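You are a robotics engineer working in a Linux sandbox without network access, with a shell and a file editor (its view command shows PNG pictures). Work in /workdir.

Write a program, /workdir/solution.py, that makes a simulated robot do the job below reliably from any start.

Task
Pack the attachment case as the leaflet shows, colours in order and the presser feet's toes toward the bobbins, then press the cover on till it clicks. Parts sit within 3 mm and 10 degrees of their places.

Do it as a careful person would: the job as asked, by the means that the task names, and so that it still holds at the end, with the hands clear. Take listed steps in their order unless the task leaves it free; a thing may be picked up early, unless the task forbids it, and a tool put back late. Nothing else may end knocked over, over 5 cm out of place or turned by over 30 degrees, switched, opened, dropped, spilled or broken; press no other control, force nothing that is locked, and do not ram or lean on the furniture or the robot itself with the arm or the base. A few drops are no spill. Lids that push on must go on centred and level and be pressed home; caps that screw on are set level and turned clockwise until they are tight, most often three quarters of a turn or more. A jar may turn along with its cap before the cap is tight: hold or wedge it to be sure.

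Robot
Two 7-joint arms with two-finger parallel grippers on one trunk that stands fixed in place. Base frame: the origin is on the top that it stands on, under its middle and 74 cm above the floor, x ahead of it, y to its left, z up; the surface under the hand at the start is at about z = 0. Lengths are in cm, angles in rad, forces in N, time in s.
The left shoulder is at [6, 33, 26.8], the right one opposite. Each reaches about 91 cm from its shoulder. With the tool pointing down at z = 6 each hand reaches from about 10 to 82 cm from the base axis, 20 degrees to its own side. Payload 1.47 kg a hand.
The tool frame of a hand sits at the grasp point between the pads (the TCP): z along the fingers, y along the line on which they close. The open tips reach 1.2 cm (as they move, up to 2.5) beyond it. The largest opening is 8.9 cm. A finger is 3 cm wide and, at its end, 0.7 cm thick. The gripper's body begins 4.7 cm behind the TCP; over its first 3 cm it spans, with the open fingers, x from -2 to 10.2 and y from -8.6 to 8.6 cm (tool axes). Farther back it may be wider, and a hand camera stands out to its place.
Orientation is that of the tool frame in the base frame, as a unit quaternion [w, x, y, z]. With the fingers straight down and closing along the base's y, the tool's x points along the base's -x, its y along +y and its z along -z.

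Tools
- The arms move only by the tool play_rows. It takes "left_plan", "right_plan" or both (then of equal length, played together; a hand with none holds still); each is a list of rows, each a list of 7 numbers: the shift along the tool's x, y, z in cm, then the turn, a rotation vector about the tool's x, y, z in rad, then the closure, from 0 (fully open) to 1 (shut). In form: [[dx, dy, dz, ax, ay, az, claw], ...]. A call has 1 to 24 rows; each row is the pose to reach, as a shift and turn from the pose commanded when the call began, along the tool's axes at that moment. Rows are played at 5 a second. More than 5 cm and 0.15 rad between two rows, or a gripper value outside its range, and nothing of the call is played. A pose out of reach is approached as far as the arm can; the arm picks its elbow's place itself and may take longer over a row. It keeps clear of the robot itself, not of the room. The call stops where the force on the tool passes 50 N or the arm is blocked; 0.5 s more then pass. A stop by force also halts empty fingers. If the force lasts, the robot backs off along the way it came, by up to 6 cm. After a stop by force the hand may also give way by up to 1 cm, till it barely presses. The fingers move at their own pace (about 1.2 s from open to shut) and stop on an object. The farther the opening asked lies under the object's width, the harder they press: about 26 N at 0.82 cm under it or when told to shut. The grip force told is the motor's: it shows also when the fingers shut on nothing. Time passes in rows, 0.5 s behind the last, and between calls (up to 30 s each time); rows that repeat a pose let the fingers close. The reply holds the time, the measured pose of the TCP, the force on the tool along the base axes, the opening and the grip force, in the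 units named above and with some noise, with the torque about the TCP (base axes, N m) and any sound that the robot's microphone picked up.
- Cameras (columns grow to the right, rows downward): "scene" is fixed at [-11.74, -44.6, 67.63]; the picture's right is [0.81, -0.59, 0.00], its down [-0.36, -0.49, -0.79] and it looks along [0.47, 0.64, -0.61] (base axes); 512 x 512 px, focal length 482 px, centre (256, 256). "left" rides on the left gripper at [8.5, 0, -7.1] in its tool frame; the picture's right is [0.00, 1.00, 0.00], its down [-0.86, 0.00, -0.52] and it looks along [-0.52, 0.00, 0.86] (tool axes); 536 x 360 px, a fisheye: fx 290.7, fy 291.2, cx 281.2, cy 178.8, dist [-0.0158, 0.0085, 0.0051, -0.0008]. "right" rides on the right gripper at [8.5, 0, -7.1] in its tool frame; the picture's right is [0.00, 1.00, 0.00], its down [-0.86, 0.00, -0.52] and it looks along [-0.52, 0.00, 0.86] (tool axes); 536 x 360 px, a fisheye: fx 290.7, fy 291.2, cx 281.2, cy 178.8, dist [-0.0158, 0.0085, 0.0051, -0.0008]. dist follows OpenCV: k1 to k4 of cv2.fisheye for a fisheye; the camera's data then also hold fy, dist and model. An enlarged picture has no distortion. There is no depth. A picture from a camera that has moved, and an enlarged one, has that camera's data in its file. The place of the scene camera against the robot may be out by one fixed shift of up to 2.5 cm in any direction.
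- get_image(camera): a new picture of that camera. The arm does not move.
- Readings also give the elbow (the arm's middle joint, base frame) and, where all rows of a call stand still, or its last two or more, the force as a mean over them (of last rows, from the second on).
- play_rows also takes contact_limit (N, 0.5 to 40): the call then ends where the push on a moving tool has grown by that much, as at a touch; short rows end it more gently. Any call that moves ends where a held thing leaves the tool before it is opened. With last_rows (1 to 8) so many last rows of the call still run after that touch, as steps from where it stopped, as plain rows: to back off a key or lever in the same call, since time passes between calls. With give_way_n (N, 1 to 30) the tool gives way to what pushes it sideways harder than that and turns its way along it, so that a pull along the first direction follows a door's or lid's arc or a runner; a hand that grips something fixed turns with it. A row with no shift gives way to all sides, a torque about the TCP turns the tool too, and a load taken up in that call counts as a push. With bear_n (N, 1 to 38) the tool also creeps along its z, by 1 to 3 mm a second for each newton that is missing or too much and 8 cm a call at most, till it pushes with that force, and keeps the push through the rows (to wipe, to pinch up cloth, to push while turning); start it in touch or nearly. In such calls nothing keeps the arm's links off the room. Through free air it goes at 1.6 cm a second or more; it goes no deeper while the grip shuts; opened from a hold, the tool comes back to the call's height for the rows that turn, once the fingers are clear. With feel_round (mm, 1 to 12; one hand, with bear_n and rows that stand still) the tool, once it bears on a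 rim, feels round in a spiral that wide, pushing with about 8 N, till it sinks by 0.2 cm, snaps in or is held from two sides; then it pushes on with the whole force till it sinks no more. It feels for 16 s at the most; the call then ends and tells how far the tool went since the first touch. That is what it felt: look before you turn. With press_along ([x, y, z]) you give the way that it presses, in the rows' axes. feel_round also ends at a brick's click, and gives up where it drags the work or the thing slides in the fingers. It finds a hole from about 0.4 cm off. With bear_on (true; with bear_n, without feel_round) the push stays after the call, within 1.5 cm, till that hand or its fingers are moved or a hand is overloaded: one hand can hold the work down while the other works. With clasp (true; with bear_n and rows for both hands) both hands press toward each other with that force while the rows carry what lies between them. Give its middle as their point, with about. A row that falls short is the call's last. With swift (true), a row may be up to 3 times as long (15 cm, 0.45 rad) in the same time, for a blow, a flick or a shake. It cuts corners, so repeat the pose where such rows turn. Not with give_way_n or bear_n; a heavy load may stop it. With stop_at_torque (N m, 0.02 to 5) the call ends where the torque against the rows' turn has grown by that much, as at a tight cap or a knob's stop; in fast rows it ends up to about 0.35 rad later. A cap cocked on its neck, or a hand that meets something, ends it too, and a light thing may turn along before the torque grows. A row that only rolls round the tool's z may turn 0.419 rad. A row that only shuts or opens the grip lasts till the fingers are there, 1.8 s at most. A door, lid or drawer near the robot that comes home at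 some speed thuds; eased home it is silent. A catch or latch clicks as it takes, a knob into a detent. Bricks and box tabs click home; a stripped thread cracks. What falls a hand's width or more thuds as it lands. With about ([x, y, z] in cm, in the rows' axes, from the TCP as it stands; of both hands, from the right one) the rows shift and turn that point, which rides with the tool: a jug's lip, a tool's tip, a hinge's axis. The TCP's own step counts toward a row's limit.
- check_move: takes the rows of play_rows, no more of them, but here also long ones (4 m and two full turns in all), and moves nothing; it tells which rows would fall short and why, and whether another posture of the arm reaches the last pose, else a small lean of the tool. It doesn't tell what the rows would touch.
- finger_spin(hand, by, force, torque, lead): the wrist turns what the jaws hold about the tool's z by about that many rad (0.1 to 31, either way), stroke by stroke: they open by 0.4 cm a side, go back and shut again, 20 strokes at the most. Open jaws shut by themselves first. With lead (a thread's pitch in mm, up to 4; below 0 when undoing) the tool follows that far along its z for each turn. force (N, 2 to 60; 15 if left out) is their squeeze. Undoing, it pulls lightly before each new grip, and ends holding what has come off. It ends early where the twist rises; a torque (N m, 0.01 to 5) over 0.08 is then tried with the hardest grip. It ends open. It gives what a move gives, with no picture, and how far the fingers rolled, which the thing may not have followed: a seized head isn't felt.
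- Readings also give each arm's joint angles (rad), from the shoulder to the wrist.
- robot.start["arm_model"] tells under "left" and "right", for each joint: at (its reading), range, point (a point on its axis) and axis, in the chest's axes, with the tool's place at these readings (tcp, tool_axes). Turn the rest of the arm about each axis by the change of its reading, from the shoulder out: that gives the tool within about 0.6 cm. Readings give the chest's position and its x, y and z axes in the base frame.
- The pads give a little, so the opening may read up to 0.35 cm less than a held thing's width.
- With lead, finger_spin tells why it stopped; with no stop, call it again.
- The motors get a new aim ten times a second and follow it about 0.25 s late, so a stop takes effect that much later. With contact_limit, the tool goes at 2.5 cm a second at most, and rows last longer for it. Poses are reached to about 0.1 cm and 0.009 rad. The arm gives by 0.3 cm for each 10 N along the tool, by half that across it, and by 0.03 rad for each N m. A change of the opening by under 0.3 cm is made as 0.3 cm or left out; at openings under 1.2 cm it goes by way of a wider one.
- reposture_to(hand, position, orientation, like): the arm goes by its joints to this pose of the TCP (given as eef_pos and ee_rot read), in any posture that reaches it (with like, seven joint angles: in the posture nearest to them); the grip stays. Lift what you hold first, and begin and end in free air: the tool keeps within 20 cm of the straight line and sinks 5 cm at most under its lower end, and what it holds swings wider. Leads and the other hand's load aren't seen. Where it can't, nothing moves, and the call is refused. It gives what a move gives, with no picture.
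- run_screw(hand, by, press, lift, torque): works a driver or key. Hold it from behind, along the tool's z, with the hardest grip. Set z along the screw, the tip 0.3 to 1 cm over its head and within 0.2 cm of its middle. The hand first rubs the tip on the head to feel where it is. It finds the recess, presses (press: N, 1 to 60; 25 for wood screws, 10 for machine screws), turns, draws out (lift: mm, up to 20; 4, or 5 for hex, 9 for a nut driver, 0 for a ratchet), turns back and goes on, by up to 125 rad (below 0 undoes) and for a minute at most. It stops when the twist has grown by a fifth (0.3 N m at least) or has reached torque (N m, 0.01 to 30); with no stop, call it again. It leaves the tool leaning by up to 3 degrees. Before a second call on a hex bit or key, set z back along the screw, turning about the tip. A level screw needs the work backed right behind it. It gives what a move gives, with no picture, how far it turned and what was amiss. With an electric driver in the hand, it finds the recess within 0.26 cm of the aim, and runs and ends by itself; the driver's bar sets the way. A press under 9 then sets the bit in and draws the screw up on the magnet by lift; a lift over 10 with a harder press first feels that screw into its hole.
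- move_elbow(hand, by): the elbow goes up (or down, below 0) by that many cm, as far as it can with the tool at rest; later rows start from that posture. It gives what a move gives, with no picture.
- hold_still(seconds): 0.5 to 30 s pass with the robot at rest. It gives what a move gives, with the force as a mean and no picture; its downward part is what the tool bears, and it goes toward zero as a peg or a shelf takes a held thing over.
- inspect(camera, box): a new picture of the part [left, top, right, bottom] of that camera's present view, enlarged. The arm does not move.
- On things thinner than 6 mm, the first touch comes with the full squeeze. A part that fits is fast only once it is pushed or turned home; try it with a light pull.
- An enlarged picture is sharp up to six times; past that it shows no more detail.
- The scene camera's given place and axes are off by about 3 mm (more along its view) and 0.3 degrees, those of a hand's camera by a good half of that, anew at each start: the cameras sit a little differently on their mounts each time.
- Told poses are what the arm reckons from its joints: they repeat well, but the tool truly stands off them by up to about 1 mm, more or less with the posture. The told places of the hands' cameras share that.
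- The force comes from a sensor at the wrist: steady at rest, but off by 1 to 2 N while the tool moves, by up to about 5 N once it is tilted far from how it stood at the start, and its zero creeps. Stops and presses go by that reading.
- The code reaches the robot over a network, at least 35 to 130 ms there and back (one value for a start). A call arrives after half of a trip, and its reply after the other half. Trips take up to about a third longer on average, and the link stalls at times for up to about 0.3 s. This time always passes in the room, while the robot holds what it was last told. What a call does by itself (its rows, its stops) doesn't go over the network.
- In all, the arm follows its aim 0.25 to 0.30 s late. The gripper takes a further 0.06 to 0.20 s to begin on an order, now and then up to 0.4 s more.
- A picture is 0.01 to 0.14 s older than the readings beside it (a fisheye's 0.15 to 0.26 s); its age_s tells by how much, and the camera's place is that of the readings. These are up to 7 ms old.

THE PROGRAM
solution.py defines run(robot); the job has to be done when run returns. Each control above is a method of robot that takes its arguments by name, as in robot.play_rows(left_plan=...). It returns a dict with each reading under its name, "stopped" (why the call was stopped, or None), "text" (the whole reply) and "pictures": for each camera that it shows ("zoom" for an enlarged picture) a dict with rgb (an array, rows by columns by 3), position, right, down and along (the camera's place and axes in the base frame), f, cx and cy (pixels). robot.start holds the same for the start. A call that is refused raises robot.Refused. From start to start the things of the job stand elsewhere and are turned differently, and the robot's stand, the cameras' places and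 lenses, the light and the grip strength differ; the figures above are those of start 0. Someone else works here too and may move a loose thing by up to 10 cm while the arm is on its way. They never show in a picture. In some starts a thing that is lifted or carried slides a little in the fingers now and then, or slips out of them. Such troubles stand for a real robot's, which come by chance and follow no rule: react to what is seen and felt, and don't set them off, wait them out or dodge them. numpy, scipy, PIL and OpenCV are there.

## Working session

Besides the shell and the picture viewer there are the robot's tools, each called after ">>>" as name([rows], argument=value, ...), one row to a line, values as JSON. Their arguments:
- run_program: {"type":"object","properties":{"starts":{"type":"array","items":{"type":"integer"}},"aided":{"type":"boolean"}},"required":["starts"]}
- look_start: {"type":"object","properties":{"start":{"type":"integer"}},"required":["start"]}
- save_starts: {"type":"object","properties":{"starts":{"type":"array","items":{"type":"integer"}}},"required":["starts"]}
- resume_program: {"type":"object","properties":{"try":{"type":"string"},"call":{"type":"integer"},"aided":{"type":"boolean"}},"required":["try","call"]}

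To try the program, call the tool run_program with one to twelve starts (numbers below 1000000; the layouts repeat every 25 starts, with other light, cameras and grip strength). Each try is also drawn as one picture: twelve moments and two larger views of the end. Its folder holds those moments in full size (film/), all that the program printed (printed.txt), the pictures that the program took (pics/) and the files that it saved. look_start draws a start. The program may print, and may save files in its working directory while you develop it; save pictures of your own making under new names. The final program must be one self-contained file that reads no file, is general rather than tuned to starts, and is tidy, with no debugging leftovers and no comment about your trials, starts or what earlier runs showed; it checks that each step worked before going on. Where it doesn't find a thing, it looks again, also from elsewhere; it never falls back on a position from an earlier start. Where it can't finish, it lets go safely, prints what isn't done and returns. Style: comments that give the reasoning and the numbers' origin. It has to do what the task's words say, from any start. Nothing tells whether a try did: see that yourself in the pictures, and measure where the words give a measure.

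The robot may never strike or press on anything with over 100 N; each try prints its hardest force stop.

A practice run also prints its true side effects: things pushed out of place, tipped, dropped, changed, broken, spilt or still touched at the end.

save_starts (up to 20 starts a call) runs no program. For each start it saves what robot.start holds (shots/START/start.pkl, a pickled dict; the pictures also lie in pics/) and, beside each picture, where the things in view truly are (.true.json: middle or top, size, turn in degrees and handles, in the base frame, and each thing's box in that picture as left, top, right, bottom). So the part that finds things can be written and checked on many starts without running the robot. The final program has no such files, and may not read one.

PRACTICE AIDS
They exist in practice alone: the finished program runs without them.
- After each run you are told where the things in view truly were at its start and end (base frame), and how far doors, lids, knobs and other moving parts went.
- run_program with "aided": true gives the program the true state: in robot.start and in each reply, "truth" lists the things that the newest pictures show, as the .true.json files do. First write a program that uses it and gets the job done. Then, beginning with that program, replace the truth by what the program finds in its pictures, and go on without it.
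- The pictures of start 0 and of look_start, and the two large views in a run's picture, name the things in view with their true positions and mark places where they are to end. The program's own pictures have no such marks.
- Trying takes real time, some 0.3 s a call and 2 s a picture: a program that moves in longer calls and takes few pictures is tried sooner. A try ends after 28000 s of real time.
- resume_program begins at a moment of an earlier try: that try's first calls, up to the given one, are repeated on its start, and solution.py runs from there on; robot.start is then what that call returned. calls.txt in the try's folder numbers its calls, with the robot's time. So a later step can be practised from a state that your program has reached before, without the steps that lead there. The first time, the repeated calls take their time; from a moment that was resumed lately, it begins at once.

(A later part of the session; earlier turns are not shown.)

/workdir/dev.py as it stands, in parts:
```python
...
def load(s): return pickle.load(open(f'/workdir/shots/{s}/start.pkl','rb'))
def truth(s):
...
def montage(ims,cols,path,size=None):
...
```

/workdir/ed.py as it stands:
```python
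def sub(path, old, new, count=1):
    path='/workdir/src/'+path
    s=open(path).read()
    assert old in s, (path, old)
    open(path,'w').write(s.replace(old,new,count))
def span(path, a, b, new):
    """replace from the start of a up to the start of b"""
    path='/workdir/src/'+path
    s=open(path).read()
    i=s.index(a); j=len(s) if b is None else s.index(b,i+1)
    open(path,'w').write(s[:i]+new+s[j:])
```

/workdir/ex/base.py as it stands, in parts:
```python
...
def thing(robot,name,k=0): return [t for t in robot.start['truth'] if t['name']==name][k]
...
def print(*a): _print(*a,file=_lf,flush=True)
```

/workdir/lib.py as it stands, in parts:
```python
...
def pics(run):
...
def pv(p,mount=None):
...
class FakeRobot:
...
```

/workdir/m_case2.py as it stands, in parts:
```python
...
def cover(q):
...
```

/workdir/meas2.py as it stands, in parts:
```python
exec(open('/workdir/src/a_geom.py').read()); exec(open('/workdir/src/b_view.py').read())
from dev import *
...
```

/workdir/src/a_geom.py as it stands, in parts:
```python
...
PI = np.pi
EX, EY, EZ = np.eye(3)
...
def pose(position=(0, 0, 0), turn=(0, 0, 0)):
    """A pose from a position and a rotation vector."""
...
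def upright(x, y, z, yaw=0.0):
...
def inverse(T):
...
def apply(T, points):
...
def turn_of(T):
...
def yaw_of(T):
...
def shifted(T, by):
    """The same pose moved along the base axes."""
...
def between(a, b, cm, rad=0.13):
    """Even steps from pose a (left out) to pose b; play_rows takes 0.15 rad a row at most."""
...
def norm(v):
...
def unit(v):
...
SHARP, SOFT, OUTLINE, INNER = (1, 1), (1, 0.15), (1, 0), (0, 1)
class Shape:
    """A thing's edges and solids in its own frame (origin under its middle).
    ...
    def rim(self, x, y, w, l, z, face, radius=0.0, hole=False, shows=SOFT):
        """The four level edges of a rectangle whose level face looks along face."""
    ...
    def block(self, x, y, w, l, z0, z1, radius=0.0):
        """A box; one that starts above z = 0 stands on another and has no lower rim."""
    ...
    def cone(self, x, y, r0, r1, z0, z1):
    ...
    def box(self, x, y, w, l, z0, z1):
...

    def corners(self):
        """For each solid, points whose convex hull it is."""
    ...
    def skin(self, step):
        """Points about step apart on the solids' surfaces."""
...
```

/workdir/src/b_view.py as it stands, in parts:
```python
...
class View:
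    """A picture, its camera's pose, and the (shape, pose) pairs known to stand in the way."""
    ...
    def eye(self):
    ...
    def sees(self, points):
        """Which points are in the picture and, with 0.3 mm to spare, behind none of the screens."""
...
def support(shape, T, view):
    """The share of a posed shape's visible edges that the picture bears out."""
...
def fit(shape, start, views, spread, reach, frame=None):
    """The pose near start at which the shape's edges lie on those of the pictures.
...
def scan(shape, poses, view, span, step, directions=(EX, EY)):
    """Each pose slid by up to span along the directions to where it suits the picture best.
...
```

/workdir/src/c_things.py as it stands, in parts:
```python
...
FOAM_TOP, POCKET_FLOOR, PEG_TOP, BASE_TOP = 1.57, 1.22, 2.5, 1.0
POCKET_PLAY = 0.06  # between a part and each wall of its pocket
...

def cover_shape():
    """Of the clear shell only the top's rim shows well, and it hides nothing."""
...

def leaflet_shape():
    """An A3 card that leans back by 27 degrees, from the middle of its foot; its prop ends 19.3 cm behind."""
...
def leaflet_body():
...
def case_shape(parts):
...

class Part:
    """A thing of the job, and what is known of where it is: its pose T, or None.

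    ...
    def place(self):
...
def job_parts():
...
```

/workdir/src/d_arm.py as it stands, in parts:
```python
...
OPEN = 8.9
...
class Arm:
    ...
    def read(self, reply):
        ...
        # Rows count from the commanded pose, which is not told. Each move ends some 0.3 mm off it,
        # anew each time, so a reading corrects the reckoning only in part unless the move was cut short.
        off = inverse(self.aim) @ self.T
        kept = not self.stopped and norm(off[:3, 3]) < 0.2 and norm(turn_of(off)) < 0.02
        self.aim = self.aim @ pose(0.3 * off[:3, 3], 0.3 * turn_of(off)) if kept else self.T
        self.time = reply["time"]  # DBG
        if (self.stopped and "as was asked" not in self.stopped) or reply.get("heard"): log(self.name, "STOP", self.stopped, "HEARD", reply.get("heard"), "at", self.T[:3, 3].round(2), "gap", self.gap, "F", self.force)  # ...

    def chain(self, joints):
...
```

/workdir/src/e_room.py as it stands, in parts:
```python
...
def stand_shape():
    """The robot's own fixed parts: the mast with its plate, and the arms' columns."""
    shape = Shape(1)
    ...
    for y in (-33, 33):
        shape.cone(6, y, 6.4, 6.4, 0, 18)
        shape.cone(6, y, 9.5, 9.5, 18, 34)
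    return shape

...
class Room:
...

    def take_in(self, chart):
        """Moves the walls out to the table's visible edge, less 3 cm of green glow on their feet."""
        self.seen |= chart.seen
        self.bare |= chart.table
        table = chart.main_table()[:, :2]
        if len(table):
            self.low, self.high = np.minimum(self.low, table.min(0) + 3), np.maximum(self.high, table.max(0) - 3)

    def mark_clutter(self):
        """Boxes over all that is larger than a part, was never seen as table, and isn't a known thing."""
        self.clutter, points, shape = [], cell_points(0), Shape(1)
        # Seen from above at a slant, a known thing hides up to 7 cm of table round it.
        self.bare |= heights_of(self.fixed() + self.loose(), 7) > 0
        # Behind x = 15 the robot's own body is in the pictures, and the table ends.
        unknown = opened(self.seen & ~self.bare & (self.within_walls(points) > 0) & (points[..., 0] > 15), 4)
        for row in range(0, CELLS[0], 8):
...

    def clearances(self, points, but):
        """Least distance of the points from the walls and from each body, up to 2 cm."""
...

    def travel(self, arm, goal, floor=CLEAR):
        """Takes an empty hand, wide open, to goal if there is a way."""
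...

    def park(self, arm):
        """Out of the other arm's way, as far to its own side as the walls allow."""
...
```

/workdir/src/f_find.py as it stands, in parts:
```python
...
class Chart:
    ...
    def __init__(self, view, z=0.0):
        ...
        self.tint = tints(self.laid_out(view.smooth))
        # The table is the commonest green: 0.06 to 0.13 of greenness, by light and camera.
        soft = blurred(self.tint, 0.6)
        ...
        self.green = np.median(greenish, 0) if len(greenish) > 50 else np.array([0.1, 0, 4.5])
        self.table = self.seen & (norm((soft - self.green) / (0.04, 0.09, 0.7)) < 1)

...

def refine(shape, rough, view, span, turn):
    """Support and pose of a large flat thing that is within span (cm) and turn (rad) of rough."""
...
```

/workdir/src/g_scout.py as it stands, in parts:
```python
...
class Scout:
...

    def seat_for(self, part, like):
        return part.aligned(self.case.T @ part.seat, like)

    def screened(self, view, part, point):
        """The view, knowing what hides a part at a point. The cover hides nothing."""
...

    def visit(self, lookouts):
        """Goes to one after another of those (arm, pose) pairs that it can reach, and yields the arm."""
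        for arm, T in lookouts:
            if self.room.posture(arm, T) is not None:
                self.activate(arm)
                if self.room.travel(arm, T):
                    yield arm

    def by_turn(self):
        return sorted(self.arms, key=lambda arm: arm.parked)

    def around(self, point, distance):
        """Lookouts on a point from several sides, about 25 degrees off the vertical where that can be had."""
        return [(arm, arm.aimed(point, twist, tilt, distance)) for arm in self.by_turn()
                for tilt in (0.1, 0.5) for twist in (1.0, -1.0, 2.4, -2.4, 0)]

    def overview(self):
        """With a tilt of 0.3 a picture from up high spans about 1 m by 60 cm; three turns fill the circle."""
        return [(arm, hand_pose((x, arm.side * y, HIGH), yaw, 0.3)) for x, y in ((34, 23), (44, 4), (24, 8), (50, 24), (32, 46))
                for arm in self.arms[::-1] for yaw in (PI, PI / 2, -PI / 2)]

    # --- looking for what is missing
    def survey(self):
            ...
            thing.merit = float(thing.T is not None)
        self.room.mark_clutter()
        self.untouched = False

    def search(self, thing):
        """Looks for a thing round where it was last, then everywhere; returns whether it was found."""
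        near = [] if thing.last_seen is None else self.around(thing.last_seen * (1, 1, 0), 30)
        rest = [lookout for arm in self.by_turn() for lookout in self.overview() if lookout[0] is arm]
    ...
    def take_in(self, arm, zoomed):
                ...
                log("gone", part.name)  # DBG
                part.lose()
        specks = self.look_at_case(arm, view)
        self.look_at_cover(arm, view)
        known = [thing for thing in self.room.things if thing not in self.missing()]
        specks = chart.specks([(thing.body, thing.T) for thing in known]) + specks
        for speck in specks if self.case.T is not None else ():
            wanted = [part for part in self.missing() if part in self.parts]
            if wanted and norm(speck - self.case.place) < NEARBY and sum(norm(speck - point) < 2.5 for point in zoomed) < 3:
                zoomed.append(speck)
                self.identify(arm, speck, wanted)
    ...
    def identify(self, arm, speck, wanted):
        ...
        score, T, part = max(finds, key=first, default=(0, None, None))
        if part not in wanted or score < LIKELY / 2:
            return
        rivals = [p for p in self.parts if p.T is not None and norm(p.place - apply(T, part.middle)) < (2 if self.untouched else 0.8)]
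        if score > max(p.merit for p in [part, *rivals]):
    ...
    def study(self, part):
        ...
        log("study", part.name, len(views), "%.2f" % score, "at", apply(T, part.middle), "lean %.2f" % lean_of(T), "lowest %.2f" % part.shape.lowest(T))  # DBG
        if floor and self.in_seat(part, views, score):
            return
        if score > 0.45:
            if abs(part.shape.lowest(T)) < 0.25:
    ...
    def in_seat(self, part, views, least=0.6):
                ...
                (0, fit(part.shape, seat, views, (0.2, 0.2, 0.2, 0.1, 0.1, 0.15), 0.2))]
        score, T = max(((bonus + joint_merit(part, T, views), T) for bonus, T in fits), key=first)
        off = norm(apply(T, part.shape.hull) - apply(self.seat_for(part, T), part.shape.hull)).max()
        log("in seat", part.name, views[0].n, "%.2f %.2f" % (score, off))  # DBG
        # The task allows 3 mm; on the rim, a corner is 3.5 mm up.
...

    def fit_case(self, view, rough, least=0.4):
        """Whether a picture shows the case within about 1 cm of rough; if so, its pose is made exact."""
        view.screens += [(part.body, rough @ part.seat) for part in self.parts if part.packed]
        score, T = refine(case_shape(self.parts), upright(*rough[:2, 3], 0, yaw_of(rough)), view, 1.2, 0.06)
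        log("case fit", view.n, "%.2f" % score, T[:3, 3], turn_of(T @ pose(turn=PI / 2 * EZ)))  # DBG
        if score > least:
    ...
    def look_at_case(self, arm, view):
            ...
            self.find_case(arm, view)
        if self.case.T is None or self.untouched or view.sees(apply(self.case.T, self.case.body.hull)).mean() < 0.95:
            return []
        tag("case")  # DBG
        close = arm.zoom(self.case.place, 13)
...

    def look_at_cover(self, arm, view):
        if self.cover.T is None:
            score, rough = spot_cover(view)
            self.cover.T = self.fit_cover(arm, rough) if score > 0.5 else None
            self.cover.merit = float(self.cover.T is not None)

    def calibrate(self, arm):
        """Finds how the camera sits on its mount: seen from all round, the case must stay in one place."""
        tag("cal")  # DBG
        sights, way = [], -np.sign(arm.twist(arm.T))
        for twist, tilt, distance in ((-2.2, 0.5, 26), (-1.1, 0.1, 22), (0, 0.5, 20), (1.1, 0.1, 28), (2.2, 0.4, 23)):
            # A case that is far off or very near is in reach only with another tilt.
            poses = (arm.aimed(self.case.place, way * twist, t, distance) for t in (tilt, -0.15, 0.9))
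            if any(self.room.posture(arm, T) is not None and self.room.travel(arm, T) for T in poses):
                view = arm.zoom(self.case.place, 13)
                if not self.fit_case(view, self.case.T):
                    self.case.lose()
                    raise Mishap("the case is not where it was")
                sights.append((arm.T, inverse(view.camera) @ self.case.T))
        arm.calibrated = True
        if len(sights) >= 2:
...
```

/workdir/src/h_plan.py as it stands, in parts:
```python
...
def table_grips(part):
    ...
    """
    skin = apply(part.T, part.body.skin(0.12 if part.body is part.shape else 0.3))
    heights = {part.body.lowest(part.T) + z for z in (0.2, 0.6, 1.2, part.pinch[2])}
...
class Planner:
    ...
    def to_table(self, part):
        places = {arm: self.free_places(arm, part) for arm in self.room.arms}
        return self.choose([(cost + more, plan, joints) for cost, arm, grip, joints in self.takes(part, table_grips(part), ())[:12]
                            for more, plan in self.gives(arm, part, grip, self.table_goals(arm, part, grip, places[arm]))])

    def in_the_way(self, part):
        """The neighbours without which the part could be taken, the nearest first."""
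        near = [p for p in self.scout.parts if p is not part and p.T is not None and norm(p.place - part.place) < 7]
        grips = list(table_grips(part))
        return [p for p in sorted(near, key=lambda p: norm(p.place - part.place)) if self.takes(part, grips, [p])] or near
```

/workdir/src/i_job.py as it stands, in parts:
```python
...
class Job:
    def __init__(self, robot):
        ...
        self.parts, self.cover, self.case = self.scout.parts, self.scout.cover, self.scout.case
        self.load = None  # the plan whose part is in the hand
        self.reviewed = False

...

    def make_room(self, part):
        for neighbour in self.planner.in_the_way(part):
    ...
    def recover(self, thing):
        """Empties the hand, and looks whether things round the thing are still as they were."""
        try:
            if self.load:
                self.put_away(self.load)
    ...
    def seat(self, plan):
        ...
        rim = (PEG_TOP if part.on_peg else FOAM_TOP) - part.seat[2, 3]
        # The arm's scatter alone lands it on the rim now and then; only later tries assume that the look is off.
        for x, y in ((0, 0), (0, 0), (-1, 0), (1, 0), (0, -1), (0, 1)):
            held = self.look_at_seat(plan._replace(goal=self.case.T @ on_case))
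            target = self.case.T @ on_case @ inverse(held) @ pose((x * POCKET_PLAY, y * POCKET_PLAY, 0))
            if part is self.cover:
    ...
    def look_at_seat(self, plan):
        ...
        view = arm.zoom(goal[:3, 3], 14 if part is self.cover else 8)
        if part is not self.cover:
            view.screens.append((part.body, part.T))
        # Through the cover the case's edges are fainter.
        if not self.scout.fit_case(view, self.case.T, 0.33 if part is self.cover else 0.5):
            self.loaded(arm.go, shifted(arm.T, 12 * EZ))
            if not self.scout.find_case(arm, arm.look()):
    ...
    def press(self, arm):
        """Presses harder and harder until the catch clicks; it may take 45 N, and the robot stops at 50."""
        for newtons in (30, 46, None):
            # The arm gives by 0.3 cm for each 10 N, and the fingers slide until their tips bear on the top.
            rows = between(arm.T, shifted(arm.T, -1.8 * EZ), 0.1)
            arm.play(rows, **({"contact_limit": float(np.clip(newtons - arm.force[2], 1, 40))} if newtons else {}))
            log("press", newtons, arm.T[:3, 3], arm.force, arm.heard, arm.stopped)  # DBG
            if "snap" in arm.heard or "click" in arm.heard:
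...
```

View /workdir/v/a.png

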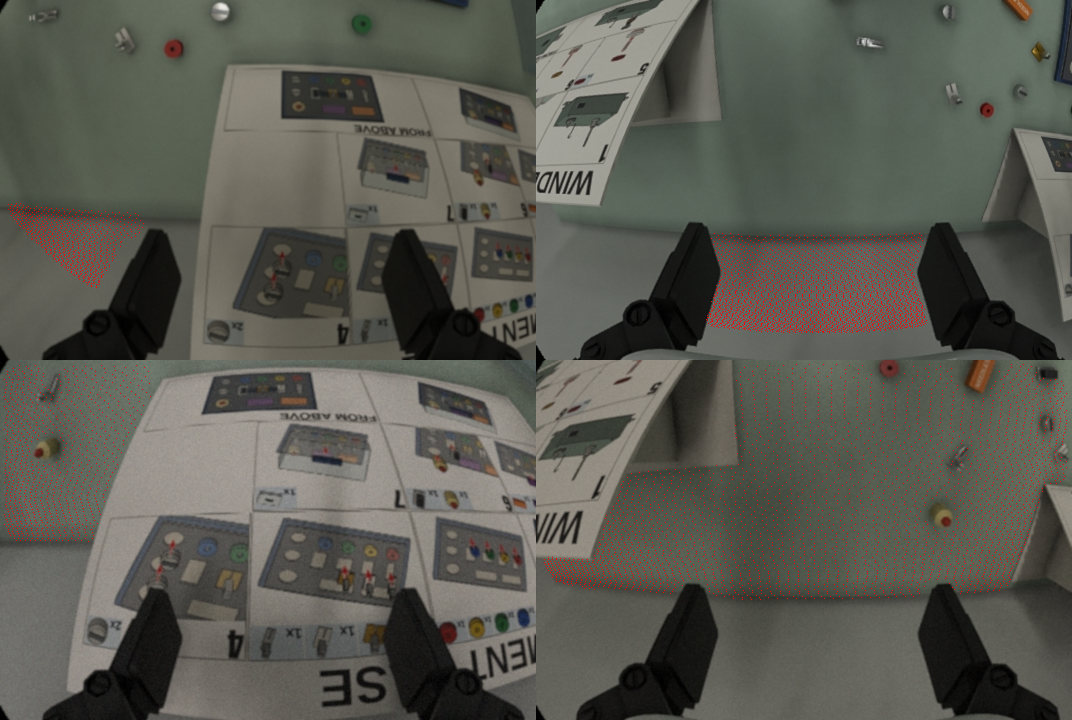

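>>> save_starts(starts=[1000,1001,1002,1003,1004,1005,1006,1007,1008,1009,1010,1011,1012,1013,1014,1015,1016,1017,1018,1019])

```text
shots/1000: start.pkl, pics/000_scene.true.json, pics/000_right.true.json, pics/000_left.true.json
shots/1001: start.pkl, pics/000_scene.true.json, pics/000_right.true.json, pics/000_left.true.json
shots/1002: start.pkl, pics/000_scene.true.json, pics/000_right.true.json, pics/000_left.true.json
shots/1003: start.pkl, pics/000_scene.true.json, pics/000_right.true.json, pics/000_left.true.json
shots/1004: start.pkl, pics/000_scene.true.json, pics/000_right.true.json, pics/000_left.true.json
shots/1005: start.pkl, pics/000_scene.true.json, pics/000_right.true.json, pics/000_left.true.json
shots/1006: start.pkl, pics/000_scene.true.json, pics/000_right.true.json, pics/000_left.true.json
shots/1007: start.pkl, pics/000_scene.true.json, pics/000_right.true.json, pics/000_left.true.json
shots/1008: start.pkl, pics/000_scene.true.json, pics/000_right.true.json, pics/000_left.true.json
shots/1009: start.pkl, pics/000_scene.true.json, pics/000_right.true.json, pics/000_left.true.json
shots/1010: start.pkl, pics/000_scene.true.json, pics/000_right.true.json, pics/000_left.true.json
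shots/1011: start.pkl, pics/000_scene.true.json, pics/000_right.true.json, pics/000_left.true.json
shots/1012: start.pkl, pics/000_scene.true.json, pics/000_right.true.json, pics/000_left.true.json
shots/1013: start.pkl, pics/000_scene.true.json, pics/000_right.true.json, pics/000_left.true.json
shots/1014: start.pkl, pics/000_scene.true.json, pics/000_right.true.json, pics/000_left.true.json
shots/1015: start.pkl, pics/000_scene.true.json, pics/000_right.true.json, pics/000_left.true.json
shots/1016: start.pkl, pics/000_scene.true.json, pics/000_right.true.json, pics/000_left.true.json
shots/1017: start.pkl, pics/000_scene.true.json, pics/000_right.true.json, pics/000_left.true.json
shots/1018: start.pkl, pics/000_scene.true.json, pics/000_right.true.json, pics/000_left.true.json
shots/1019: start.pkl, pics/000_scene.true.json, pics/000_right.true.json, pics/000_left.true.json
```

```bash
cd /workdir && cat > t_wall.py <<'E'
from lib import *
import sys,os
rows=[]
for s in sorted(int(d) for d in os.listdir('shots')):
    tr=[t for t in truth(s) if t['name'].endswith('attachment case')]
    c=np.array(tr[0]['centre'][:2]) if tr else np.array((26,{6:8.5,12:13.5}[s%25]))
    R=FakeRobot(s)
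    for k in ('left','right'):
        a=Arm(R,k); V=View(R.start['pictures'][k],a.T@MOUNT,[(gripper_shape(8.9),a.T)])
        C=Chart(V); soft=blurred(C.tint,0.6); x=C.points[...,0]-c[0]
        inn=C.seen&(x<37)&(x>-30); wall=C.seen&(x>40)&(C.points[...,1]<c[1]-15)&(C.points[...,1]>c[1]-55)
        g=soft[inn][:,0]; top=np.percentile(g,90); tb=soft[inn][g>top-0.035]
        w=soft[wall] if wall.sum()>200 else np.full((1,3),np.nan)
        rows.append([s,k=='left',*np.percentile(tb[:,0],(5,50,95)),np.median(tb[:,1]),np.median(tb[:,2]),*np.percentile(w[:,0],(50,98)),np.median(w[:,1]),C.green[0]])
r=np.array(rows); print(r[np.argsort(r[:,3])][np.r_[0:6,-8:0]]); d=r[:,3]-r[:,7]; print(np.nanpercentile(d,(0,10,50,100)),np.nanpercentile(r[:,3]-r[:,8],(0,10,50,100))); print(r[abs(r[:,-1]-r[:,3])>0.015])
E
python t_wall.py
```

```text
[[   7.       1.       0.045    0.065    0.074    0.071    4.918   -0.016    0.009    0.052    0.065]
 [  12.       0.       0.051    0.065    0.072    0.01     4.439   -0.007   -0.001   -0.015    0.065]
 [   7.       0.       0.048    0.065    0.074    0.022    4.766    0.003    0.013   -0.       0.065]
 [   6.       1.       0.051    0.07     0.077   -0.062    5.026   -0.008    0.009   -0.089    0.07 ]
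 [1009.       0.       0.055    0.073    0.081    0.054    4.762    0.006    0.017    0.034    0.072]
 [  12.       1.       0.062    0.073    0.081    0.055    4.475   -0.       0.008    0.028    0.073]
 [1006.       1.       0.098    0.117    0.126    0.016    4.785    0.03     0.059   -0.029    0.11 ]
 [1014.       0.       0.104    0.117    0.124   -0.024    4.726    0.05     0.062   -0.034    0.085]
 [1014.       1.       0.099    0.118    0.129    0.015    4.725    0.029    0.062   -0.016    0.106]
 [  18.       1.       0.102    0.119    0.125   -0.162    4.708    0.027    0.061   -0.199    0.116]
 [  21.       1.       0.103    0.12     0.127    0.03     4.61     0.057    0.063    0.005    0.115]
 [1015.       1.       0.104    0.12     0.128    0.088    4.572    0.051    0.101    0.064    0.115]
 [  24.       1.       0.107    0.122    0.128   -0.069    4.461    0.042    0.061   -0.103    0.076]
 [1016.       1.       0.107    0.127    0.135   -0.021    4.804    0.043    0.117   -0.045    0.12 ]]
[0.059 0.064 0.07  0.093] [-0.006  0.052  0.056  0.084]
[[   9.       0.       0.098    0.112    0.119   -0.059    4.493    0.041    0.05    -0.08     0.094]
 [  24.       1.       0.107    0.122    0.128   -0.069    4.461    0.042    0.061   -0.103    0.076]
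 [  24.       0.       0.099    0.116    0.124   -0.       4.535    0.047    0.056   -0.027    0.062]
 [1014.       0.       0.104    0.117    0.124   -0.024    4.726    0.05     0.062   -0.034    0.085]]
```

```bash
cd /workdir && cat > tmp.py <<'E'
from ed import *
span('f_find.py','        # The table is the commonest green','        self.table =','''        # The table is the greenest of the large surfaces: 0.06 greener than wall and paper, whatever the
        # colour cast. What is dark is too grainy to tell, and only green parts pass 0.18.
        soft = blurred(self.tint, 0.6)
        lit = np.vstack([soft[self.seen & (soft[..., 2] > 3.5) & (soft[..., 0] < 0.18)], (0.1, 0, 4.5)])
        self.green = np.median(lit[lit[:, 0] > np.percentile(lit[:, 0], 95) - 0.03], 0)
''')
span('e_room.py','    def take_in(self, chart):','        # Behind x = 15','''    def take_in(self, chart):
        """Moves the walls out to the table's visible edge, less 1 cm for the blur."""
        self.seen |= chart.seen
        self.bare |= opened(chart.table, 1.5)
        table = chart.main_table()[:, :2]
        if (self.within_walls(table) > 0).any():
            self.low, self.high = np.minimum(self.low, table.min(0) + 1), np.maximum(self.high, table.max(0) - 1)

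    def mark_clutter(self):
        """Boxes over all that is larger than a part and was never seen as table."""
        points, shape = cell_points(0), Shape(1)
''')
sub('g_scout.py','''        self.room.mark_clutter()
        self.untouched = False''','''        # Seen from above at a slant, a known thing hides up to 7 cm of table round it.
        self.room.bare |= heights_of(self.room.fixed() + self.room.loose(), 7) > 0
        self.room.mark_clutter()
        self.untouched = False''')
sub('e_room.py','''        shape.cone(6, y, 6.4, 6.4, 0, 18)
''','''        shape.cone(6, y, 6.4, 6.4, 0, 18)
        shape.box(-2, y, 7, 7, 0, 5)
''')
sub('e_room.py',"the mast with its plate, and the arms' columns.","the mast with its plate, and the arms' columns with their plugs.")
E
python tmp.py; python t_wall.py | tail -3; cat ex/drops.py | head -60; grep -n "" runs/020_start4/calls.txt | tail -22 | cut -c1-150
cat > tmp.py <<'E'
from lib import *
P=pics('020_start14')
ims=[]
for i in (75,78,84,88):
    V=pv(P[i]); im=np.clip(V.image*1.3,0,255).astype(np.uint8)
    m=silhouette(stand_shape(),np.eye(4),V,0).astype(np.uint8)
    cv2.drawContours(im,cv2.findContours(m,cv2.RETR_LIST,cv2.CHAIN_APPROX_NONE)[0],-1,(255,0,0),1); ims.append(im)
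montage(ims,2,'v/a.png')
E
python tmp.py
```

```text
 [1016.       1.       0.107    0.127    0.135   -0.021    4.804    0.043    0.117   -0.045    0.127]]
[0.059 0.064 0.07  0.093] [-0.006  0.052  0.056  0.084]
[]

import traceback
_rng = np.random.default_rng(1)
def _truth(robot, arm):
    r = robot.get_image(camera=arm.name)
    return r.get("truth", [])
def run(robot):
    job = Job(robot)
    job.begin()
    rng = np.random.default_rng(int(abs(job.parts[0].T[0, 3]) * 1000))
    order = list(rng.permutation(13))
    for k, i in enumerate(order):
        part = job.parts[i]
        try:
            if k < 4:
                job.pack(part); continue
            if part.T is None: continue
            on_case = k >= 9
            c = job.planner.choose(part, job.planner.free_places(part), (0,))
            if c is None: continue
            plan = job.pick(*c); arm = plan.arm
            if on_case:
                p = apply(job.case.T, (rng.uniform(-8, 8), rng.uniform(-5, 4), 0))
            else:
                p = plan.goal[:3, 3]
            goal = hand_pose((p[0], p[1], 9.5 if on_case else 6.0), arm.bearing(pose(p)) + PI + rng.uniform(-1, 1), rng.uniform(0.55, 0.9))
            s = lifted(arm.T)
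            way = job.room.route(arm, s, arm.solve(arm.joints, s, 0), goal, load_points(part, plan.grip), 0, [part])
            if way is None:
                job.release(plan, 5); continue
            arm.follow(between(arm.T, s, 0.7) + way[0])
            arm.set_gap(OPEN); part.T = None
            for tw, tilt, d in ((0, 0.45, 30), (1.2, 0.2, 18)):
                T = hand_pose((0, 0, 0), arm.bearing(pose(p)) + PI + tw * (1 if arm.twist(arm.T) > 0 else -1), tilt)
                aim = apply(job.case.T, EZ) if on_case and not tw else p
                T = shifted(T, aim - apply(T @ MOUNT, d * EZ))
                if not travel(job.room, arm, T): continue
                tr = _truth(robot, arm)
                key = part.name.split()[-1] if "bobbin case" != part.name else part.name
                cands = [t for t in tr if t["name"].endswith(key if "foot" not in key else part.name) and all(q.T is None or norm(q.T[:2, 3] - t["centre"][:2]) > 1 for q in job.parts)]
                if not cands: continue
                t = min(cands, key=lambda t: norm(np.array(t["centre"]) - p)); p = np.array(t["centre"])
                info = dict(i=int(i), name=part.name, truth=t, case=job.case.T, packed=[q.packed for q in job.parts], known=[q.T for q in job.parts], on_case=on_case)
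                log("fell", part.name, on_case, t)
                tag(("whole", info)); arm.look()
                if on_case and not tw: tag(("case", info)); arm.zoom(apply(job.case.T, EZ), 13)
                tag(("fallen", info)); arm.zoom(p + rng.uniform(-0.6, 0.6, 3) * (1, 1, 0), 4.5)
            b = Part("x", part.shape, (0, 0, 0), 0, [], (0, 0, 0)); b.body = Shape(1); b.body.box(0, 0, 4, 4, 0, p[2] + 2); b.T = upright(p[0], p[1], 0); job.room.things.append(b)
        except Exception: log(traceback.format_exc())
    job.finish()
332:332 459.7 s move_elbow
333:333 459.9 s check_move
334:334 461.8 s play_rows
335:335 462.9 s move_elbow
336:336 467.5 s play_rows
337:337 468.4 s play_rows
338:338 468.5 s inspect
339:339 469.6 s play_rows
340:340 472.0 s play_rows
341:341 473.8 s play_rows
342:342 478.6 s play_rows
343:343 479.8 s play_rows
344:344 479.9 s inspect
345:345 481.1 s play_rows
346:346 482.5 s play_rows
347:347 485.4 s play_rows
348:348 488.9 s play_rows
349:349 490.3 s play_rows
350:350 491.7 s play_rows
351:351 491.9 s check_move
352:352 496.5 s play_rows
353:353 497.7 s play_rows
```

View /workdir/v/a.png

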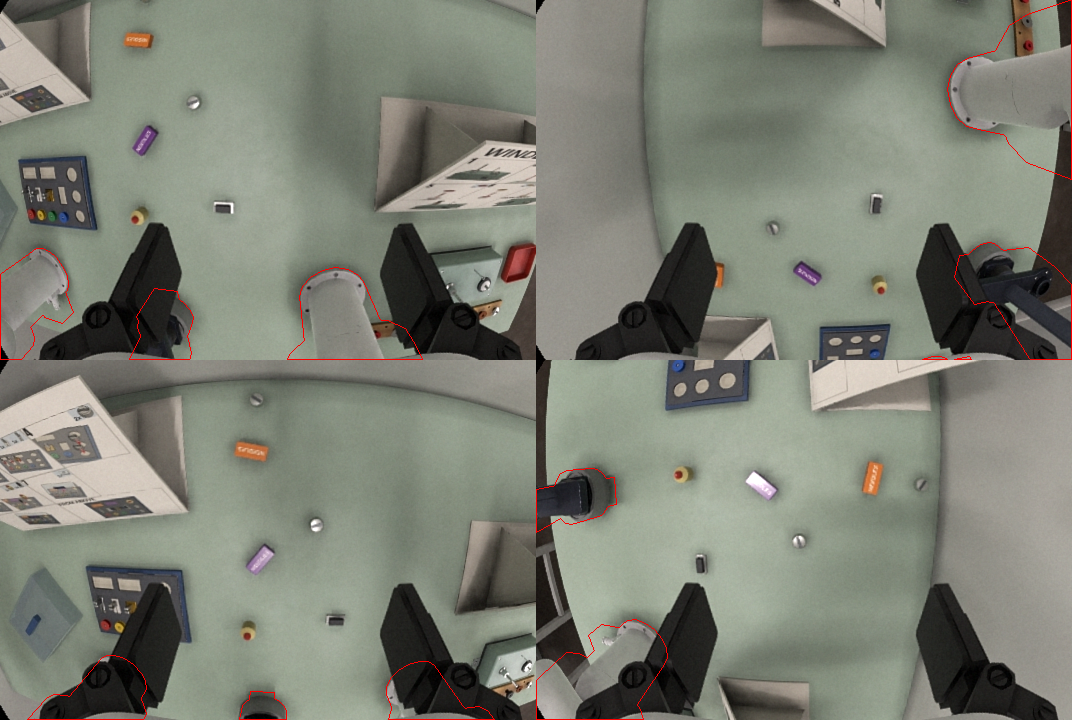

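```bash
cd /workdir && cat > tmp.py <<'E'
from ed import *
sub('a_geom.py','''    def corners(self):''','''    def include(self, other, x, y, z):
        self.edges = np.vstack([self.edges, other.edges + np.r_[x, y, z, np.zeros(12)]])
        self.solids += [(kind, x0 + x, y0 + y, a, b, z0 + z, z1 + z) for kind, x0, y0, a, b, z0, z1 in other.solids]

    def corners(self):''')
sub('c_things.py','''class Part:
''','''def contents_shape(parts):
    """The parts in their seats. Under the cover they show better than the case, whose outline its walls wash out."""
    shape = Shape(1)
    for part in parts:
        shape.include(part.shape, *part.seat[:3, 3])
    shape.box(0, 0, 19.6, 13.2, 0, FOAM_TOP)
    return shape


class Part:
''')
E
python tmp.py; cat > tmp.py <<'E'
from lib import *
import time
parts=job_parts(); S=contents_shape(parts); H=Shape(1); H.box(0,0,6.9,1.6,5.2,7)
for run,ids,c in (('020_start21',(98,99,102,103,107,110,116,119,125),(36.04,-16.51)),('020_start0',(118,),(36.05,23.57)),('020_start4',(96,),(31,18.5)),('017_start1',(102,),(36,23.5)),('017_start2',(116,),(36,23.5))):
    P=pics(run)
    for i in ids:
        V=pv(P[i]); V.screens.append((H,P[i]['T']@P[i]['tag'][2]))
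        for d in ((0,0),(0.5,-0.7)):
            t=time.time(); sc,T=refine(S,upright(c[0]+d[0],c[1]+d[1],0,-PI/2),V,1.2,0.06)
            print(run,i,'%.2f'%sc,T[:3,3],turn_of(T@pose(turn=PI/2*EZ)),'%.1fs'%(time.time()-t),end=' ')
        print()
    del P
E
python tmp.py
```

```text
020_start21 98 0.71 [ 36.083 -16.432   0.053] [ 0.002 -0.008  0.004] 0.8s 020_start21 98 0.71 [ 36.084 -16.432   0.053] [ 0.002 -0.008  0.004] 0.8s 
020_start21 99 0.71 [ 36.064 -16.412   0.041] [ 0.003 -0.005  0.003] 0.8s 020_start21 99 0.71 [ 36.064 -16.412   0.041] [ 0.003 -0.005  0.003] 0.8s 
020_start21 102 0.69 [ 36.059 -16.417   0.047] [ 0.002 -0.006  0.003] 0.8s 020_start21 102 0.69 [ 36.059 -16.418   0.046] [ 0.002 -0.006  0.003] 0.8s 
020_start21 103 0.71 [ 36.083 -16.408   0.033] [ 0.001 -0.007  0.006] 0.8s 020_start21 103 0.71 [ 36.083 -16.408   0.033] [ 0.001 -0.007  0.006] 0.8s 
020_start21 107 0.70 [ 36.083 -16.452   0.034] [-0.    -0.007  0.005] 0.8s 020_start21 107 0.70 [ 36.083 -16.452   0.034] [-0.    -0.006  0.005] 0.8s 
020_start21 110 0.69 [ 36.078 -16.405  -0.003] [ 0.002 -0.007  0.007] 0.8s 020_start21 110 0.69 [ 36.078 -16.405  -0.003] [ 0.002 -0.007  0.007] 0.8s 
020_start21 116 0.70 [ 36.142 -16.392   0.01 ] [ 0.    -0.008  0.007] 0.8s 020_start21 116 0.70 [ 36.142 -16.392   0.01 ] [ 0.    -0.008  0.007] 0.8s 
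020_start21 119 0.69 [ 36.112 -16.394   0.014] [-0.    -0.004  0.007] 0.8s 020_start21 119 0.69 [ 36.112 -16.394   0.014] [ 0.    -0.004  0.007] 0.8s 
020_start21 125 0.69 [ 36.134 -16.432   0.008] [-0.005 -0.008  0.006] 0.8s 020_start21 125 0.69 [ 36.134 -16.432   0.008] [-0.004 -0.008  0.006] 0.8s 
020_start0 118 0.68 [36.031 23.477 -0.038] [0.003 0.004 0.005] 0.8s 020_start0 118 0.68 [36.031 23.477 -0.038] [0.003 0.004 0.005] 0.7s 
020_start4 96 0.61 [31.04  18.492  0.047] [0.008 0.01  0.003] 0.8s 020_start4 96 0.61 [31.041 18.494  0.046] [0.008 0.01  0.003] 0.8s 
017_start1 102 0.64 [36.096 23.438 -0.047] [ 0.004 -0.006  0.002] 0.8s 017_start1 102 0.64 [36.095 23.438 -0.047] [ 0.004 -0.006  0.002] 0.8s 
017_start2 116 0.71 [35.956 23.476  0.048] [ 0.004 -0.001  0.004] 0.8s 017_start2 116 0.71 [35.956 23.476  0.048] [ 0.004 -0.001  0.004] 0.8s 
```

```bash
cd /workdir && cat > tmp.py <<'E'
from ed import *
# sight lines
sub('e_room.py','''    def clearances(self, points, but):''','''    def in_sight(self, point, eye):
        """Whether a point is over the table, which ends 10 cm behind the mast, and no fixed thing hides it."""
        line = np.linspace(point, eye, 60)
        return (point[0] > -10 and self.within_walls(point) > -1
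                and all(distances(body, line).min() > 0 for body in self.fixed()))

    def clearances(self, points, but):''')
span('e_room.py','    def travel(self','    def park(self','''    def way_to(self, arm, goal, floor=CLEAR, alone=False):
        """The rows that take an empty hand, wide open, to goal; or None."""
        way = self.route(arm, arm.T, arm.joints, goal, hand_points(OPEN, 1.0), floor, alone=alone)
        return way and way[0]

    def travel(self, arm, goal, floor=CLEAR):
        """Goes to goal if there is a way."""
        self.rise(arm)
        arm.raise_elbow()
        rows = self.way_to(arm, goal, floor)
        if rows is None or not arm.would_follow(rows):
            return False
        arm.asked, arm.parked = OPEN, False
        arm.sweep(rows)
        return True

''')
span('g_scout.py','    def visit(self','    def overview(self','''    def visit(self, lookouts):
        """Goes to one after another of those (arm, pose) pairs that it can reach, and yields the arm."""
        for arm, T in lookouts:
            # The other arm is sent aside only if that would open a way.
            if self.room.posture(arm, T) is not None and (self.room.other(arm).parked or self.room.way_to(arm, T, alone=True)):
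                self.activate(arm)
                if self.room.travel(arm, T):
                    yield arm

    def by_turn(self):
        return sorted(self.arms, key=lambda arm: arm.parked)

    def around(self, point, distance):
        """Lookouts on a point from several sides: 25 degrees off the vertical or, by a wall, more aslant and farther off."""
        for (tilts, far), arm in product((((0.1, 0.5), 1), ((-0.2, 0.85), 1), ((0.1, -0.3, 0.95), 1.5)), self.by_turn()):
            for tilt, twist in product(tilts, (1.0, -1.0, 2.4, -2.4, 0, 2.85, -2.85)):
                T = arm.aimed(point, twist, tilt, far * distance)
                if self.room.in_sight(point + 0.5 * EZ, apply(T, MOUNT[:3, 3])):
                    yield arm, T

''')
sub('g_scout.py','''            if wanted and norm(speck - self.case.place) < NEARBY and sum(norm(speck - point) < 2.5 for point in zoomed) < 3:
''','''            if (wanted and norm(speck - self.case.place) < NEARBY and self.room.in_sight(speck, view.eye)
                    and sum(norm(speck - point) < 2.5 for point in zoomed) < 3):
''')
sub('g_scout.py','''        if part not in wanted or score < LIKELY / 2:
            return
''','''        if part not in wanted:
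            return
        # Any grey corner fits bare metal fairly well, so a weak fit counts only for a colour or where it is expected.
        expected = self.untouched or part.hue is not None or (part.last_seen is not None and norm(speck - part.last_seen) < 20)
        if score < (LIKELY / 2 if expected else SURE - 0.05):
            return
''')
sub('g_scout.py','''        part.lose()
        if not views:
            return
        score, T = tumbled(part, views, near, floor)
        if score < 0.7:
''','''        # With no lookout in reach, the find from afar has to do.
        score, T = tumbled(part, views, near, floor) if views else (part.merit / SURE, part.T)
        part.lose()
        if views and score < 0.7:
''')
sub('g_scout.py','''        if floor and self.in_seat(part, views, score):
            return
        if score > 0.45:''','''        if floor and views and self.in_seat(part, views, score):
            return
        if score > (0.45 if len(views) > 1 else SURE):''')
sub('g_scout.py','''    def fit_case(self, view, rough, least=0.4):
        """Whether a picture shows the case within about 1 cm of rough; if so, its pose is made exact."""
        view.screens += [(part.body, rough @ part.seat) for part in self.parts if part.packed]
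        score, T = refine(case_shape(self.parts), upright(*rough[:2, 3], 0, yaw_of(rough)), view, 1.2, 0.06)
''','''    def fit_case(self, view, rough, least=0.4, covered=False):
        """Whether a picture shows the case within about 1 cm of rough; if so, its pose is made exact."""
        if not covered:
            view.screens += [(part.body, rough @ part.seat) for part in self.parts if part.packed]
        shape = contents_shape(self.parts) if covered else case_shape(self.parts)
        score, T = refine(shape, upright(*rough[:2, 3], 0, yaw_of(rough)), view, 1.2, 0.06)
''')
sub('i_job.py','''        if part is not self.cover:
            view.screens.append((part.body, part.T))
        # Through the cover the case's edges are fainter.
        if not self.scout.fit_case(view, self.case.T, 0.33 if part is self.cover else 0.5):
''','''        view.screens.append((part.shape, part.T))
        if not self.scout.fit_case(view, self.case.T, 0.45, covered=part is self.cover):
''')
sub('i_job.py','''        """Presses harder and harder until the catch clicks; it may take 45 N, and the robot stops at 50."""
        for newtons in (30, 46, None):
            # The arm gives by 0.3 cm for each 10 N, and the fingers slide until their tips bear on the top.
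            rows = between(arm.T, shifted(arm.T, -1.8 * EZ), 0.1)
            arm.play(rows, **({"contact_limit": float(np.clip(newtons - arm.force[2], 1, 40))} if newtons else {}))
''','''        """Presses until the catch clicks; with the 5 N that the arm's lag adds, the second try reaches 45 N."""
        for newtons in (28, 40):
            # The arm gives by 0.3 cm for each 10 N, and the fingers slide until their tips bear on the top.
            arm.feel(shifted(arm.T, -1.9 * EZ), 0.1, newtons)
''')
sub('d_arm.py','''        off = inverse(self.aim) @ self.T
        kept = not self.stopped and norm(off[:3, 3]) < 0.2 and norm(turn_of(off)) < 0.02
        self.aim = self.aim @ pose(0.3 * off[:3, 3], 0.3 * turn_of(off)) if kept else self.T
''','''        off = inverse(self.aim) @ self.T
        if not self.stopped and norm(off[:3, 3]) < 0.2 and norm(turn_of(off)) < 0.02:
            self.aim = self.aim @ pose(0.3 * off[:3, 3], 0.3 * turn_of(off))
        elif self.stopped or norm(self.force) < 8:
            self.aim = self.T
''')
sub('d_arm.py','''anew each time, so a reading corrects the reckoning only in part unless the move was cut short.''','''anew each time, so a reading corrects the reckoning only in part unless the move was cut short.
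        # Under a load the arm has given way, and the reading tells nothing of it.''')
E
python tmp.py; grep -n "reviewed" src/*.py; grep -h "press" runs/0{14,15,17}*/log.txt | cut -c1-90 | head; python - <<'E'
import pickle
d=pickle.load(open('/workdir/shots/0/start.pkl','rb')); print(list(d.keys()))
E
ls ex; grep -l "resume" ex/* | head
```

```text
src/i_job.py:19:        self.reviewed = False
src/i_job.py:49:        elif thing is self.cover and not self.reviewed:
src/i_job.py:51:            self.reviewed = all(part.packed for part in self.parts)
src/i_job.py:122:        self.reviewed &= part is self.cover
src/i_job.py:137:                self.load, self.reviewed = None, False
 643.9 press 30 [36.05 23.5   8.69] [-2.1 -1.7  0.7] snap stopped in row 16 (left hand): t
 611.5 press 30 [35.97 23.5   8.6 ] [-0.4  3.4  1.3] snap stopped in row 16 (left hand): t
['stopped', 'text', 'time', 'left_eef_pos', 'left_ee_rot', 'left_contact_force', 'left_ft_torque', 'left_finger_gap', 'left_grip_force', 'left_joint angles', 'left_elbow', 'right_eef_pos', 'right_ee_rot', 'right_contact_force', 'right_ft_torque', 'right_finger_gap', 'right_grip_force', 'right_joint angles', 'right_elbow', 'chest position', 'chest axes', 'pictures', 'arm_model']
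base.py
drops.py
e1.py
e2.py
e3.py
e4.py
e5.py
e6.py
e7.py
s1.py
s2.py
stat.py
track.py
```

```bash
cd /workdir && cat > tmp.py <<'E'
from ed import *
span('c_things.py','def cover_shape','def leaflet_shape','''def handle_shape():
    """The cover's handle, in the cover's frame."""
    shape = Shape(0.15)
    shape.block(0, 0, 6.9, 1.58, 5.2, 7.0, 0.29)
    shape.rim(0, 0, 6.9, 1.58, 5.22, -EZ, 0.29)
    return shape


def cover_shape():
    """Of the clear shell only the top's rim shows well, and it hides nothing."""
    shape = Shape(0.5)
    shape.rim(0, 0, 20.16, 13.85, 5.2, EZ, shows=SHARP)
    shape.include(handle_shape(), 0, 0, 0)
    return shape


''')
sub('f_find.py','''def refine(shape''','''def fallen_cover(cover, views, near):
    """Support and pose of a cover that lies on other things, up to 6 cm from near and 5 cm above the table.

    Its handle is found first, since a tilt hardly changes its look; the far rim then tells the tilt.
    """
    def in_all(T):
        return np.mean([support(cover.shape, T, view) for view in views])

    handle, found = handle_shape(), []
    poses = [upright(*near[:2], z, yaw) for z in (0.5, 2.5, 4.5) for yaw in np.arange(32) * PI / 32]
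    for view, other in (views, views[::-1]):
        for _, T in scan(handle, poses, view, 6, 0.2)[:5]:
            T = scan(handle, [T], other, 3, 0.12, [unit(apply(T, cover.pinch) - view.eye)])[0][1]
            T = fit(handle, T, views, (0.3, 0.3, 0.3, 0.05, 0.15, 0.1), 0.4, T @ pose(cover.pinch))
            tilts = [T @ pose(cover.pinch, (a, b, 0)) @ pose(-cover.pinch)
                     for a in np.linspace(-0.4, 0.4, 11) for b in (-0.12, -0.06, 0, 0.06, 0.12)]
            for _, T in scan(cover.shape, tilts, view, 0.4, 0.2)[:2]:
                T = fit(cover.shape, T, views, (0.2, 0.2, 0.2, 0.05, 0.05, 0.05), 0.4, T @ pose(cover.pinch))
                found.append((in_all(T), T))
    return max(found, key=first)


def refine(shape''')
sub('g_scout.py','''    def seat_for(self''','''    def covered(self):
        """Whether the cover lies on the case, or may have fallen there; a cover's edge on its base lifts it by 0.5 cm."""
        if self.cover.T is not None:
            return self.cover.T[2, 3] > 0.3 and self.on_case(self.cover.place, 13)
        return self.cover.last_seen is not None and self.on_case(self.cover.last_seen, 13)

    def seat_for(self''')
sub('g_scout.py','''        near = [] if thing.last_seen is None else''','''        if thing is self.cover and self.covered() and self.study_cover():
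            return True
        near = [] if thing.last_seen is None else''')
sub('g_scout.py','''        if self.case.T is None or self.untouched or view.sees(apply(self.case.T, self.case.body.hull)).mean() < 0.95:
            return []
''','''        if self.case.T is None or self.untouched or self.covered():
            return []
        if view.sees(apply(self.case.T, self.case.body.hull)).mean() < 0.95:
            return []
''')
span('g_scout.py','    def look_at_cover','    def calibrate','''    def look_at_cover(self, arm, view):
        """Finds the cover if it stands on the table; from afar its height is less sure than the table's."""
        if self.cover.T is None:
            score, rough = spot_cover(view)
            T = self.fit_cover(arm, rough) if score > 0.5 else None
            if T is not None:
                self.cover.T, self.cover.merit = upright(*T[:2, 3], 0, yaw_of(T)), 1.0

    def study_cover(self):
        """Whether two looks show how the cover lies round where it was last."""
        near = self.cover.last_seen * (1, 1, 0) + 7 * EZ
        tag(("study cover", near))  # DBG
        views = [arm.zoom(near, 17) for arm in islice(self.visit(self.around(near, 30)), 2)]
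        score, T = fallen_cover(self.cover, views, near) if len(views) == 2 else (0, None)
        log("study cover", [v.n for v in views], "%.2f" % score, T is not None and (T[:3, 3], T[:3, 2], yaw_of(T)))  # DBG
        if score > 0.5:
            self.cover.T, self.cover.merit = T, 1.0
        return score > 0.5

''')
sub('g_scout.py','''        score, T = max(((bonus + joint_merit(part, T, views), T) for bonus, T in fits), key=first)
        off = norm(apply(T, part.shape.hull) - apply(self.seat_for(part, T), part.shape.hull)).max()
''','''        score, T = max(((bonus + joint_merit(part, T, views), T) for bonus, T in fits), key=first)
        off = self.off_seat(part, T)
''')
sub('g_scout.py','''    def screened(self''','''    def off_seat(self, part, T):
        """How far the farthest corner of a part at T is from its place."""
        return norm(apply(T, part.body.hull) - apply(self.seat_for(part, T), part.body.hull)).max()

    def screened(self''')
sub('h_plan.py','''        return self.choose([(cost + more, plan, joints) for cost, arm, grip, joints in self.takes(part, table_grips(part), ())[:12]
''','''        # The cover can only be taken by its handle, and the hand follows its tilt.
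        takes = self.takes(part, (seat_grips if part is self.scout.cover else table_grips)(part), ())
        return self.choose([(cost + more, plan, joints) for cost, arm, grip, joints in takes[:12]
''')
sub('h_plan.py','''    skin = apply(part.T, part.body.skin(0.12 if part.body is part.shape else 0.3))''','''    skin = apply(part.T, part.body.skin(0.12))''')
sub('h_plan.py','''        near = [p for p in self.scout.parts if p is not part and p.T is not None and norm(p.place - part.place) < 7]
''','''        if part is self.scout.cover:
            return []
        near = [p for p in self.scout.parts if p is not part and p.T is not None and norm(p.place - part.place) < 7]
''')
sub('i_job.py','''        elif thing is self.cover and not self.reviewed:
''','''        elif thing is self.cover and self.scout.covered():
            self.shift_cover()
        elif thing is self.cover and not self.reviewed:
''')
sub('i_job.py','''    def make_room(self''','''    def shift_cover(self):
        """A cover that fell into its seat only needs pressing; else it is taken off, and the parts are checked anew."""
        choice = self.planner.to_table(self.cover) or self.make_room(self.cover)
        # With one side on the foam a corner is 0.57 cm up.
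        if self.scout.off_seat(self.cover, self.cover.T) > 0.45:
            self.move(choice, self.set_down)
        elif plan := self.pick(*choice):
            # The fall may have snapped it home already, so no click need come.
            self.press(plan.arm)
            self.release(plan, LOOSE, 3.5)
            self.cover.packed = True

    def make_room(self''')
sub('i_job.py','''        """Empties the hand, and looks whether things round the thing are still as they were."""
''','''        """Empties the hand, and looks whether things round the thing are still as they were."""
        self.reviewed = False
''')
sub('i_job.py','''                self.load, self.reviewed = None, False
''','''                self.load = None
''')
sub('i_job.py','''        # The arm's scatter alone lands it on the rim now and then; only later tries assume that the look is off.
''','''        nudge = 0.15 if part is self.cover else POCKET_PLAY
        # The arm's scatter alone lands it on the rim now and then; only later tries assume that the look is off.
''')
sub('i_job.py','pose((x * POCKET_PLAY, y * POCKET_PLAY, 0))','pose((x * nudge, y * nudge, 0))')
E
python tmp.py
cat > ex/cover.py <<'E'

import traceback
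class Proxy:
    def __init__(s, robot, start): s._r, s.start = robot, start
    def __getattr__(s, k): return getattr(s._r, k)
def resumed(robot, run, n):
    """A job in the state after the survey of an earlier try."""
    st = _pk.load(open("/workdir/shots/%d/start.pkl" % n, "rb"))
    job = Job(Proxy(robot, st)); sc = job.scout
    f = open("/workdir/runs/%s/z.pkl" % run, "rb"); k = 0; charts = []
    while True:
        try: p = _pk.load(f)
        except EOFError: break
        a = job.arms[p["arm"] == "right"]; a.mount = p["mount"]; a.calibrated = a.calibrated or abs(p["mount"] - MOUNT).max() > 0
        if p["tag"] in ("survey", "start") and k < 6:
            p["rgb"] = cv2.imdecode(p["png"], 1)
            if p["rgb"].shape[0] == 360:
                k += 1; charts.append(Chart(View(p, p["T"] @ p["mount"], [(gripper_shape(p["gap"]), p["T"])]))); job.room.take_in(charts[-1])
    r = robot.hold_still(seconds=0.5)
    for a in job.arms: a.read(r); a.asked = a.gap
    sc.untouched = False
    return job, charts
def finish_setup(job, charts):
    pts = charts[0].points
    score, T = spot_leaflet(charts[2:], (job.room.within_walls(pts) > 0) & (norm(pts - job.case.place) < 45))
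    job.room.leaflet = [(leaflet_body(), T)]
    job.room.bare |= heights_of(job.room.fixed() + job.room.loose(), 7) > 0
    job.room.mark_clutter()
DROPS = [(-12, -2, 5.0, 0.5), (-3, 4, 5.0, 0.2), (-15.5, -3, 5.0, 0.0), (1.0, -6, 5.0, -0.3), (0.6, 0.5, 4.6, 0.0), (0, 0, 3.0, 0)]
def run(robot):
    job, charts = resumed(robot, "020_start4", 4)
    sc = job.scout
    for p in job.parts: p.packed, p.merit = True, 1.0
    sc.set_case(upright(31.0, 18.5, 0, -PI / 2))
    job.cover.T, job.cover.merit = upright(30.44, 47.4, 0, 0.738), 1.0
    finish_setup(job, charts); job.arms[1].parked = True; job.reviewed = True
    seat = job.seat
    def dropping(plan):
        if plan.part is not job.cover or not DROPS: return seat(plan)
        x, y, z, yaw = DROPS.pop(0); arm = plan.arm
        if z < 4:
            held = job.look_at_seat(plan); T = sc.seat_for(job.cover, plan.goal) @ inverse(held)
            arm.go(shifted(T, 4.8 * EZ)); arm.go(shifted(T, z * EZ))
        else:
            T = job.case.T @ upright(x, y, 1 + z, yaw) @ inverse(job.case.T) @ (sc.seat_for(job.cover, plan.goal) @ pose((0, 0, -1))) @ plan.grip.tool
            arm.go(T)
        job.cover.T = arm.T @ inverse(plan.grip.tool); arm.set_gap(3.0)
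        arm.go(shifted(arm.T, np.array([0, 0, 1.0])))
        log("INJECT", x, y, z, yaw, job.cover.T[:3, 3], [(t["centre"], t.get("yaw"), t.get("tilt")) for t in robot.get_image(camera="scene").get("truth", []) if "cover" in t["name"]])
        job.load = None; job.cover.lose()
        for t in job.room.things: t.steps = 0
        raise Mishap("injected")
    job.seat = dropping
    try: job.work()
    except Exception: log(traceback.format_exc())
    job.finish()
E
python build.py debug ex/cover.py; sed -n 333,340p runs/020_start4/calls.txt
```

```text
debug 2417 lines
333 459.9 s check_move
334 461.8 s play_rows
335 462.9 s move_elbow
336 467.5 s play_rows
337 468.4 s play_rows
338 468.5 s inspect
339 469.6 s play_rows
340 472.0 s play_rows
```

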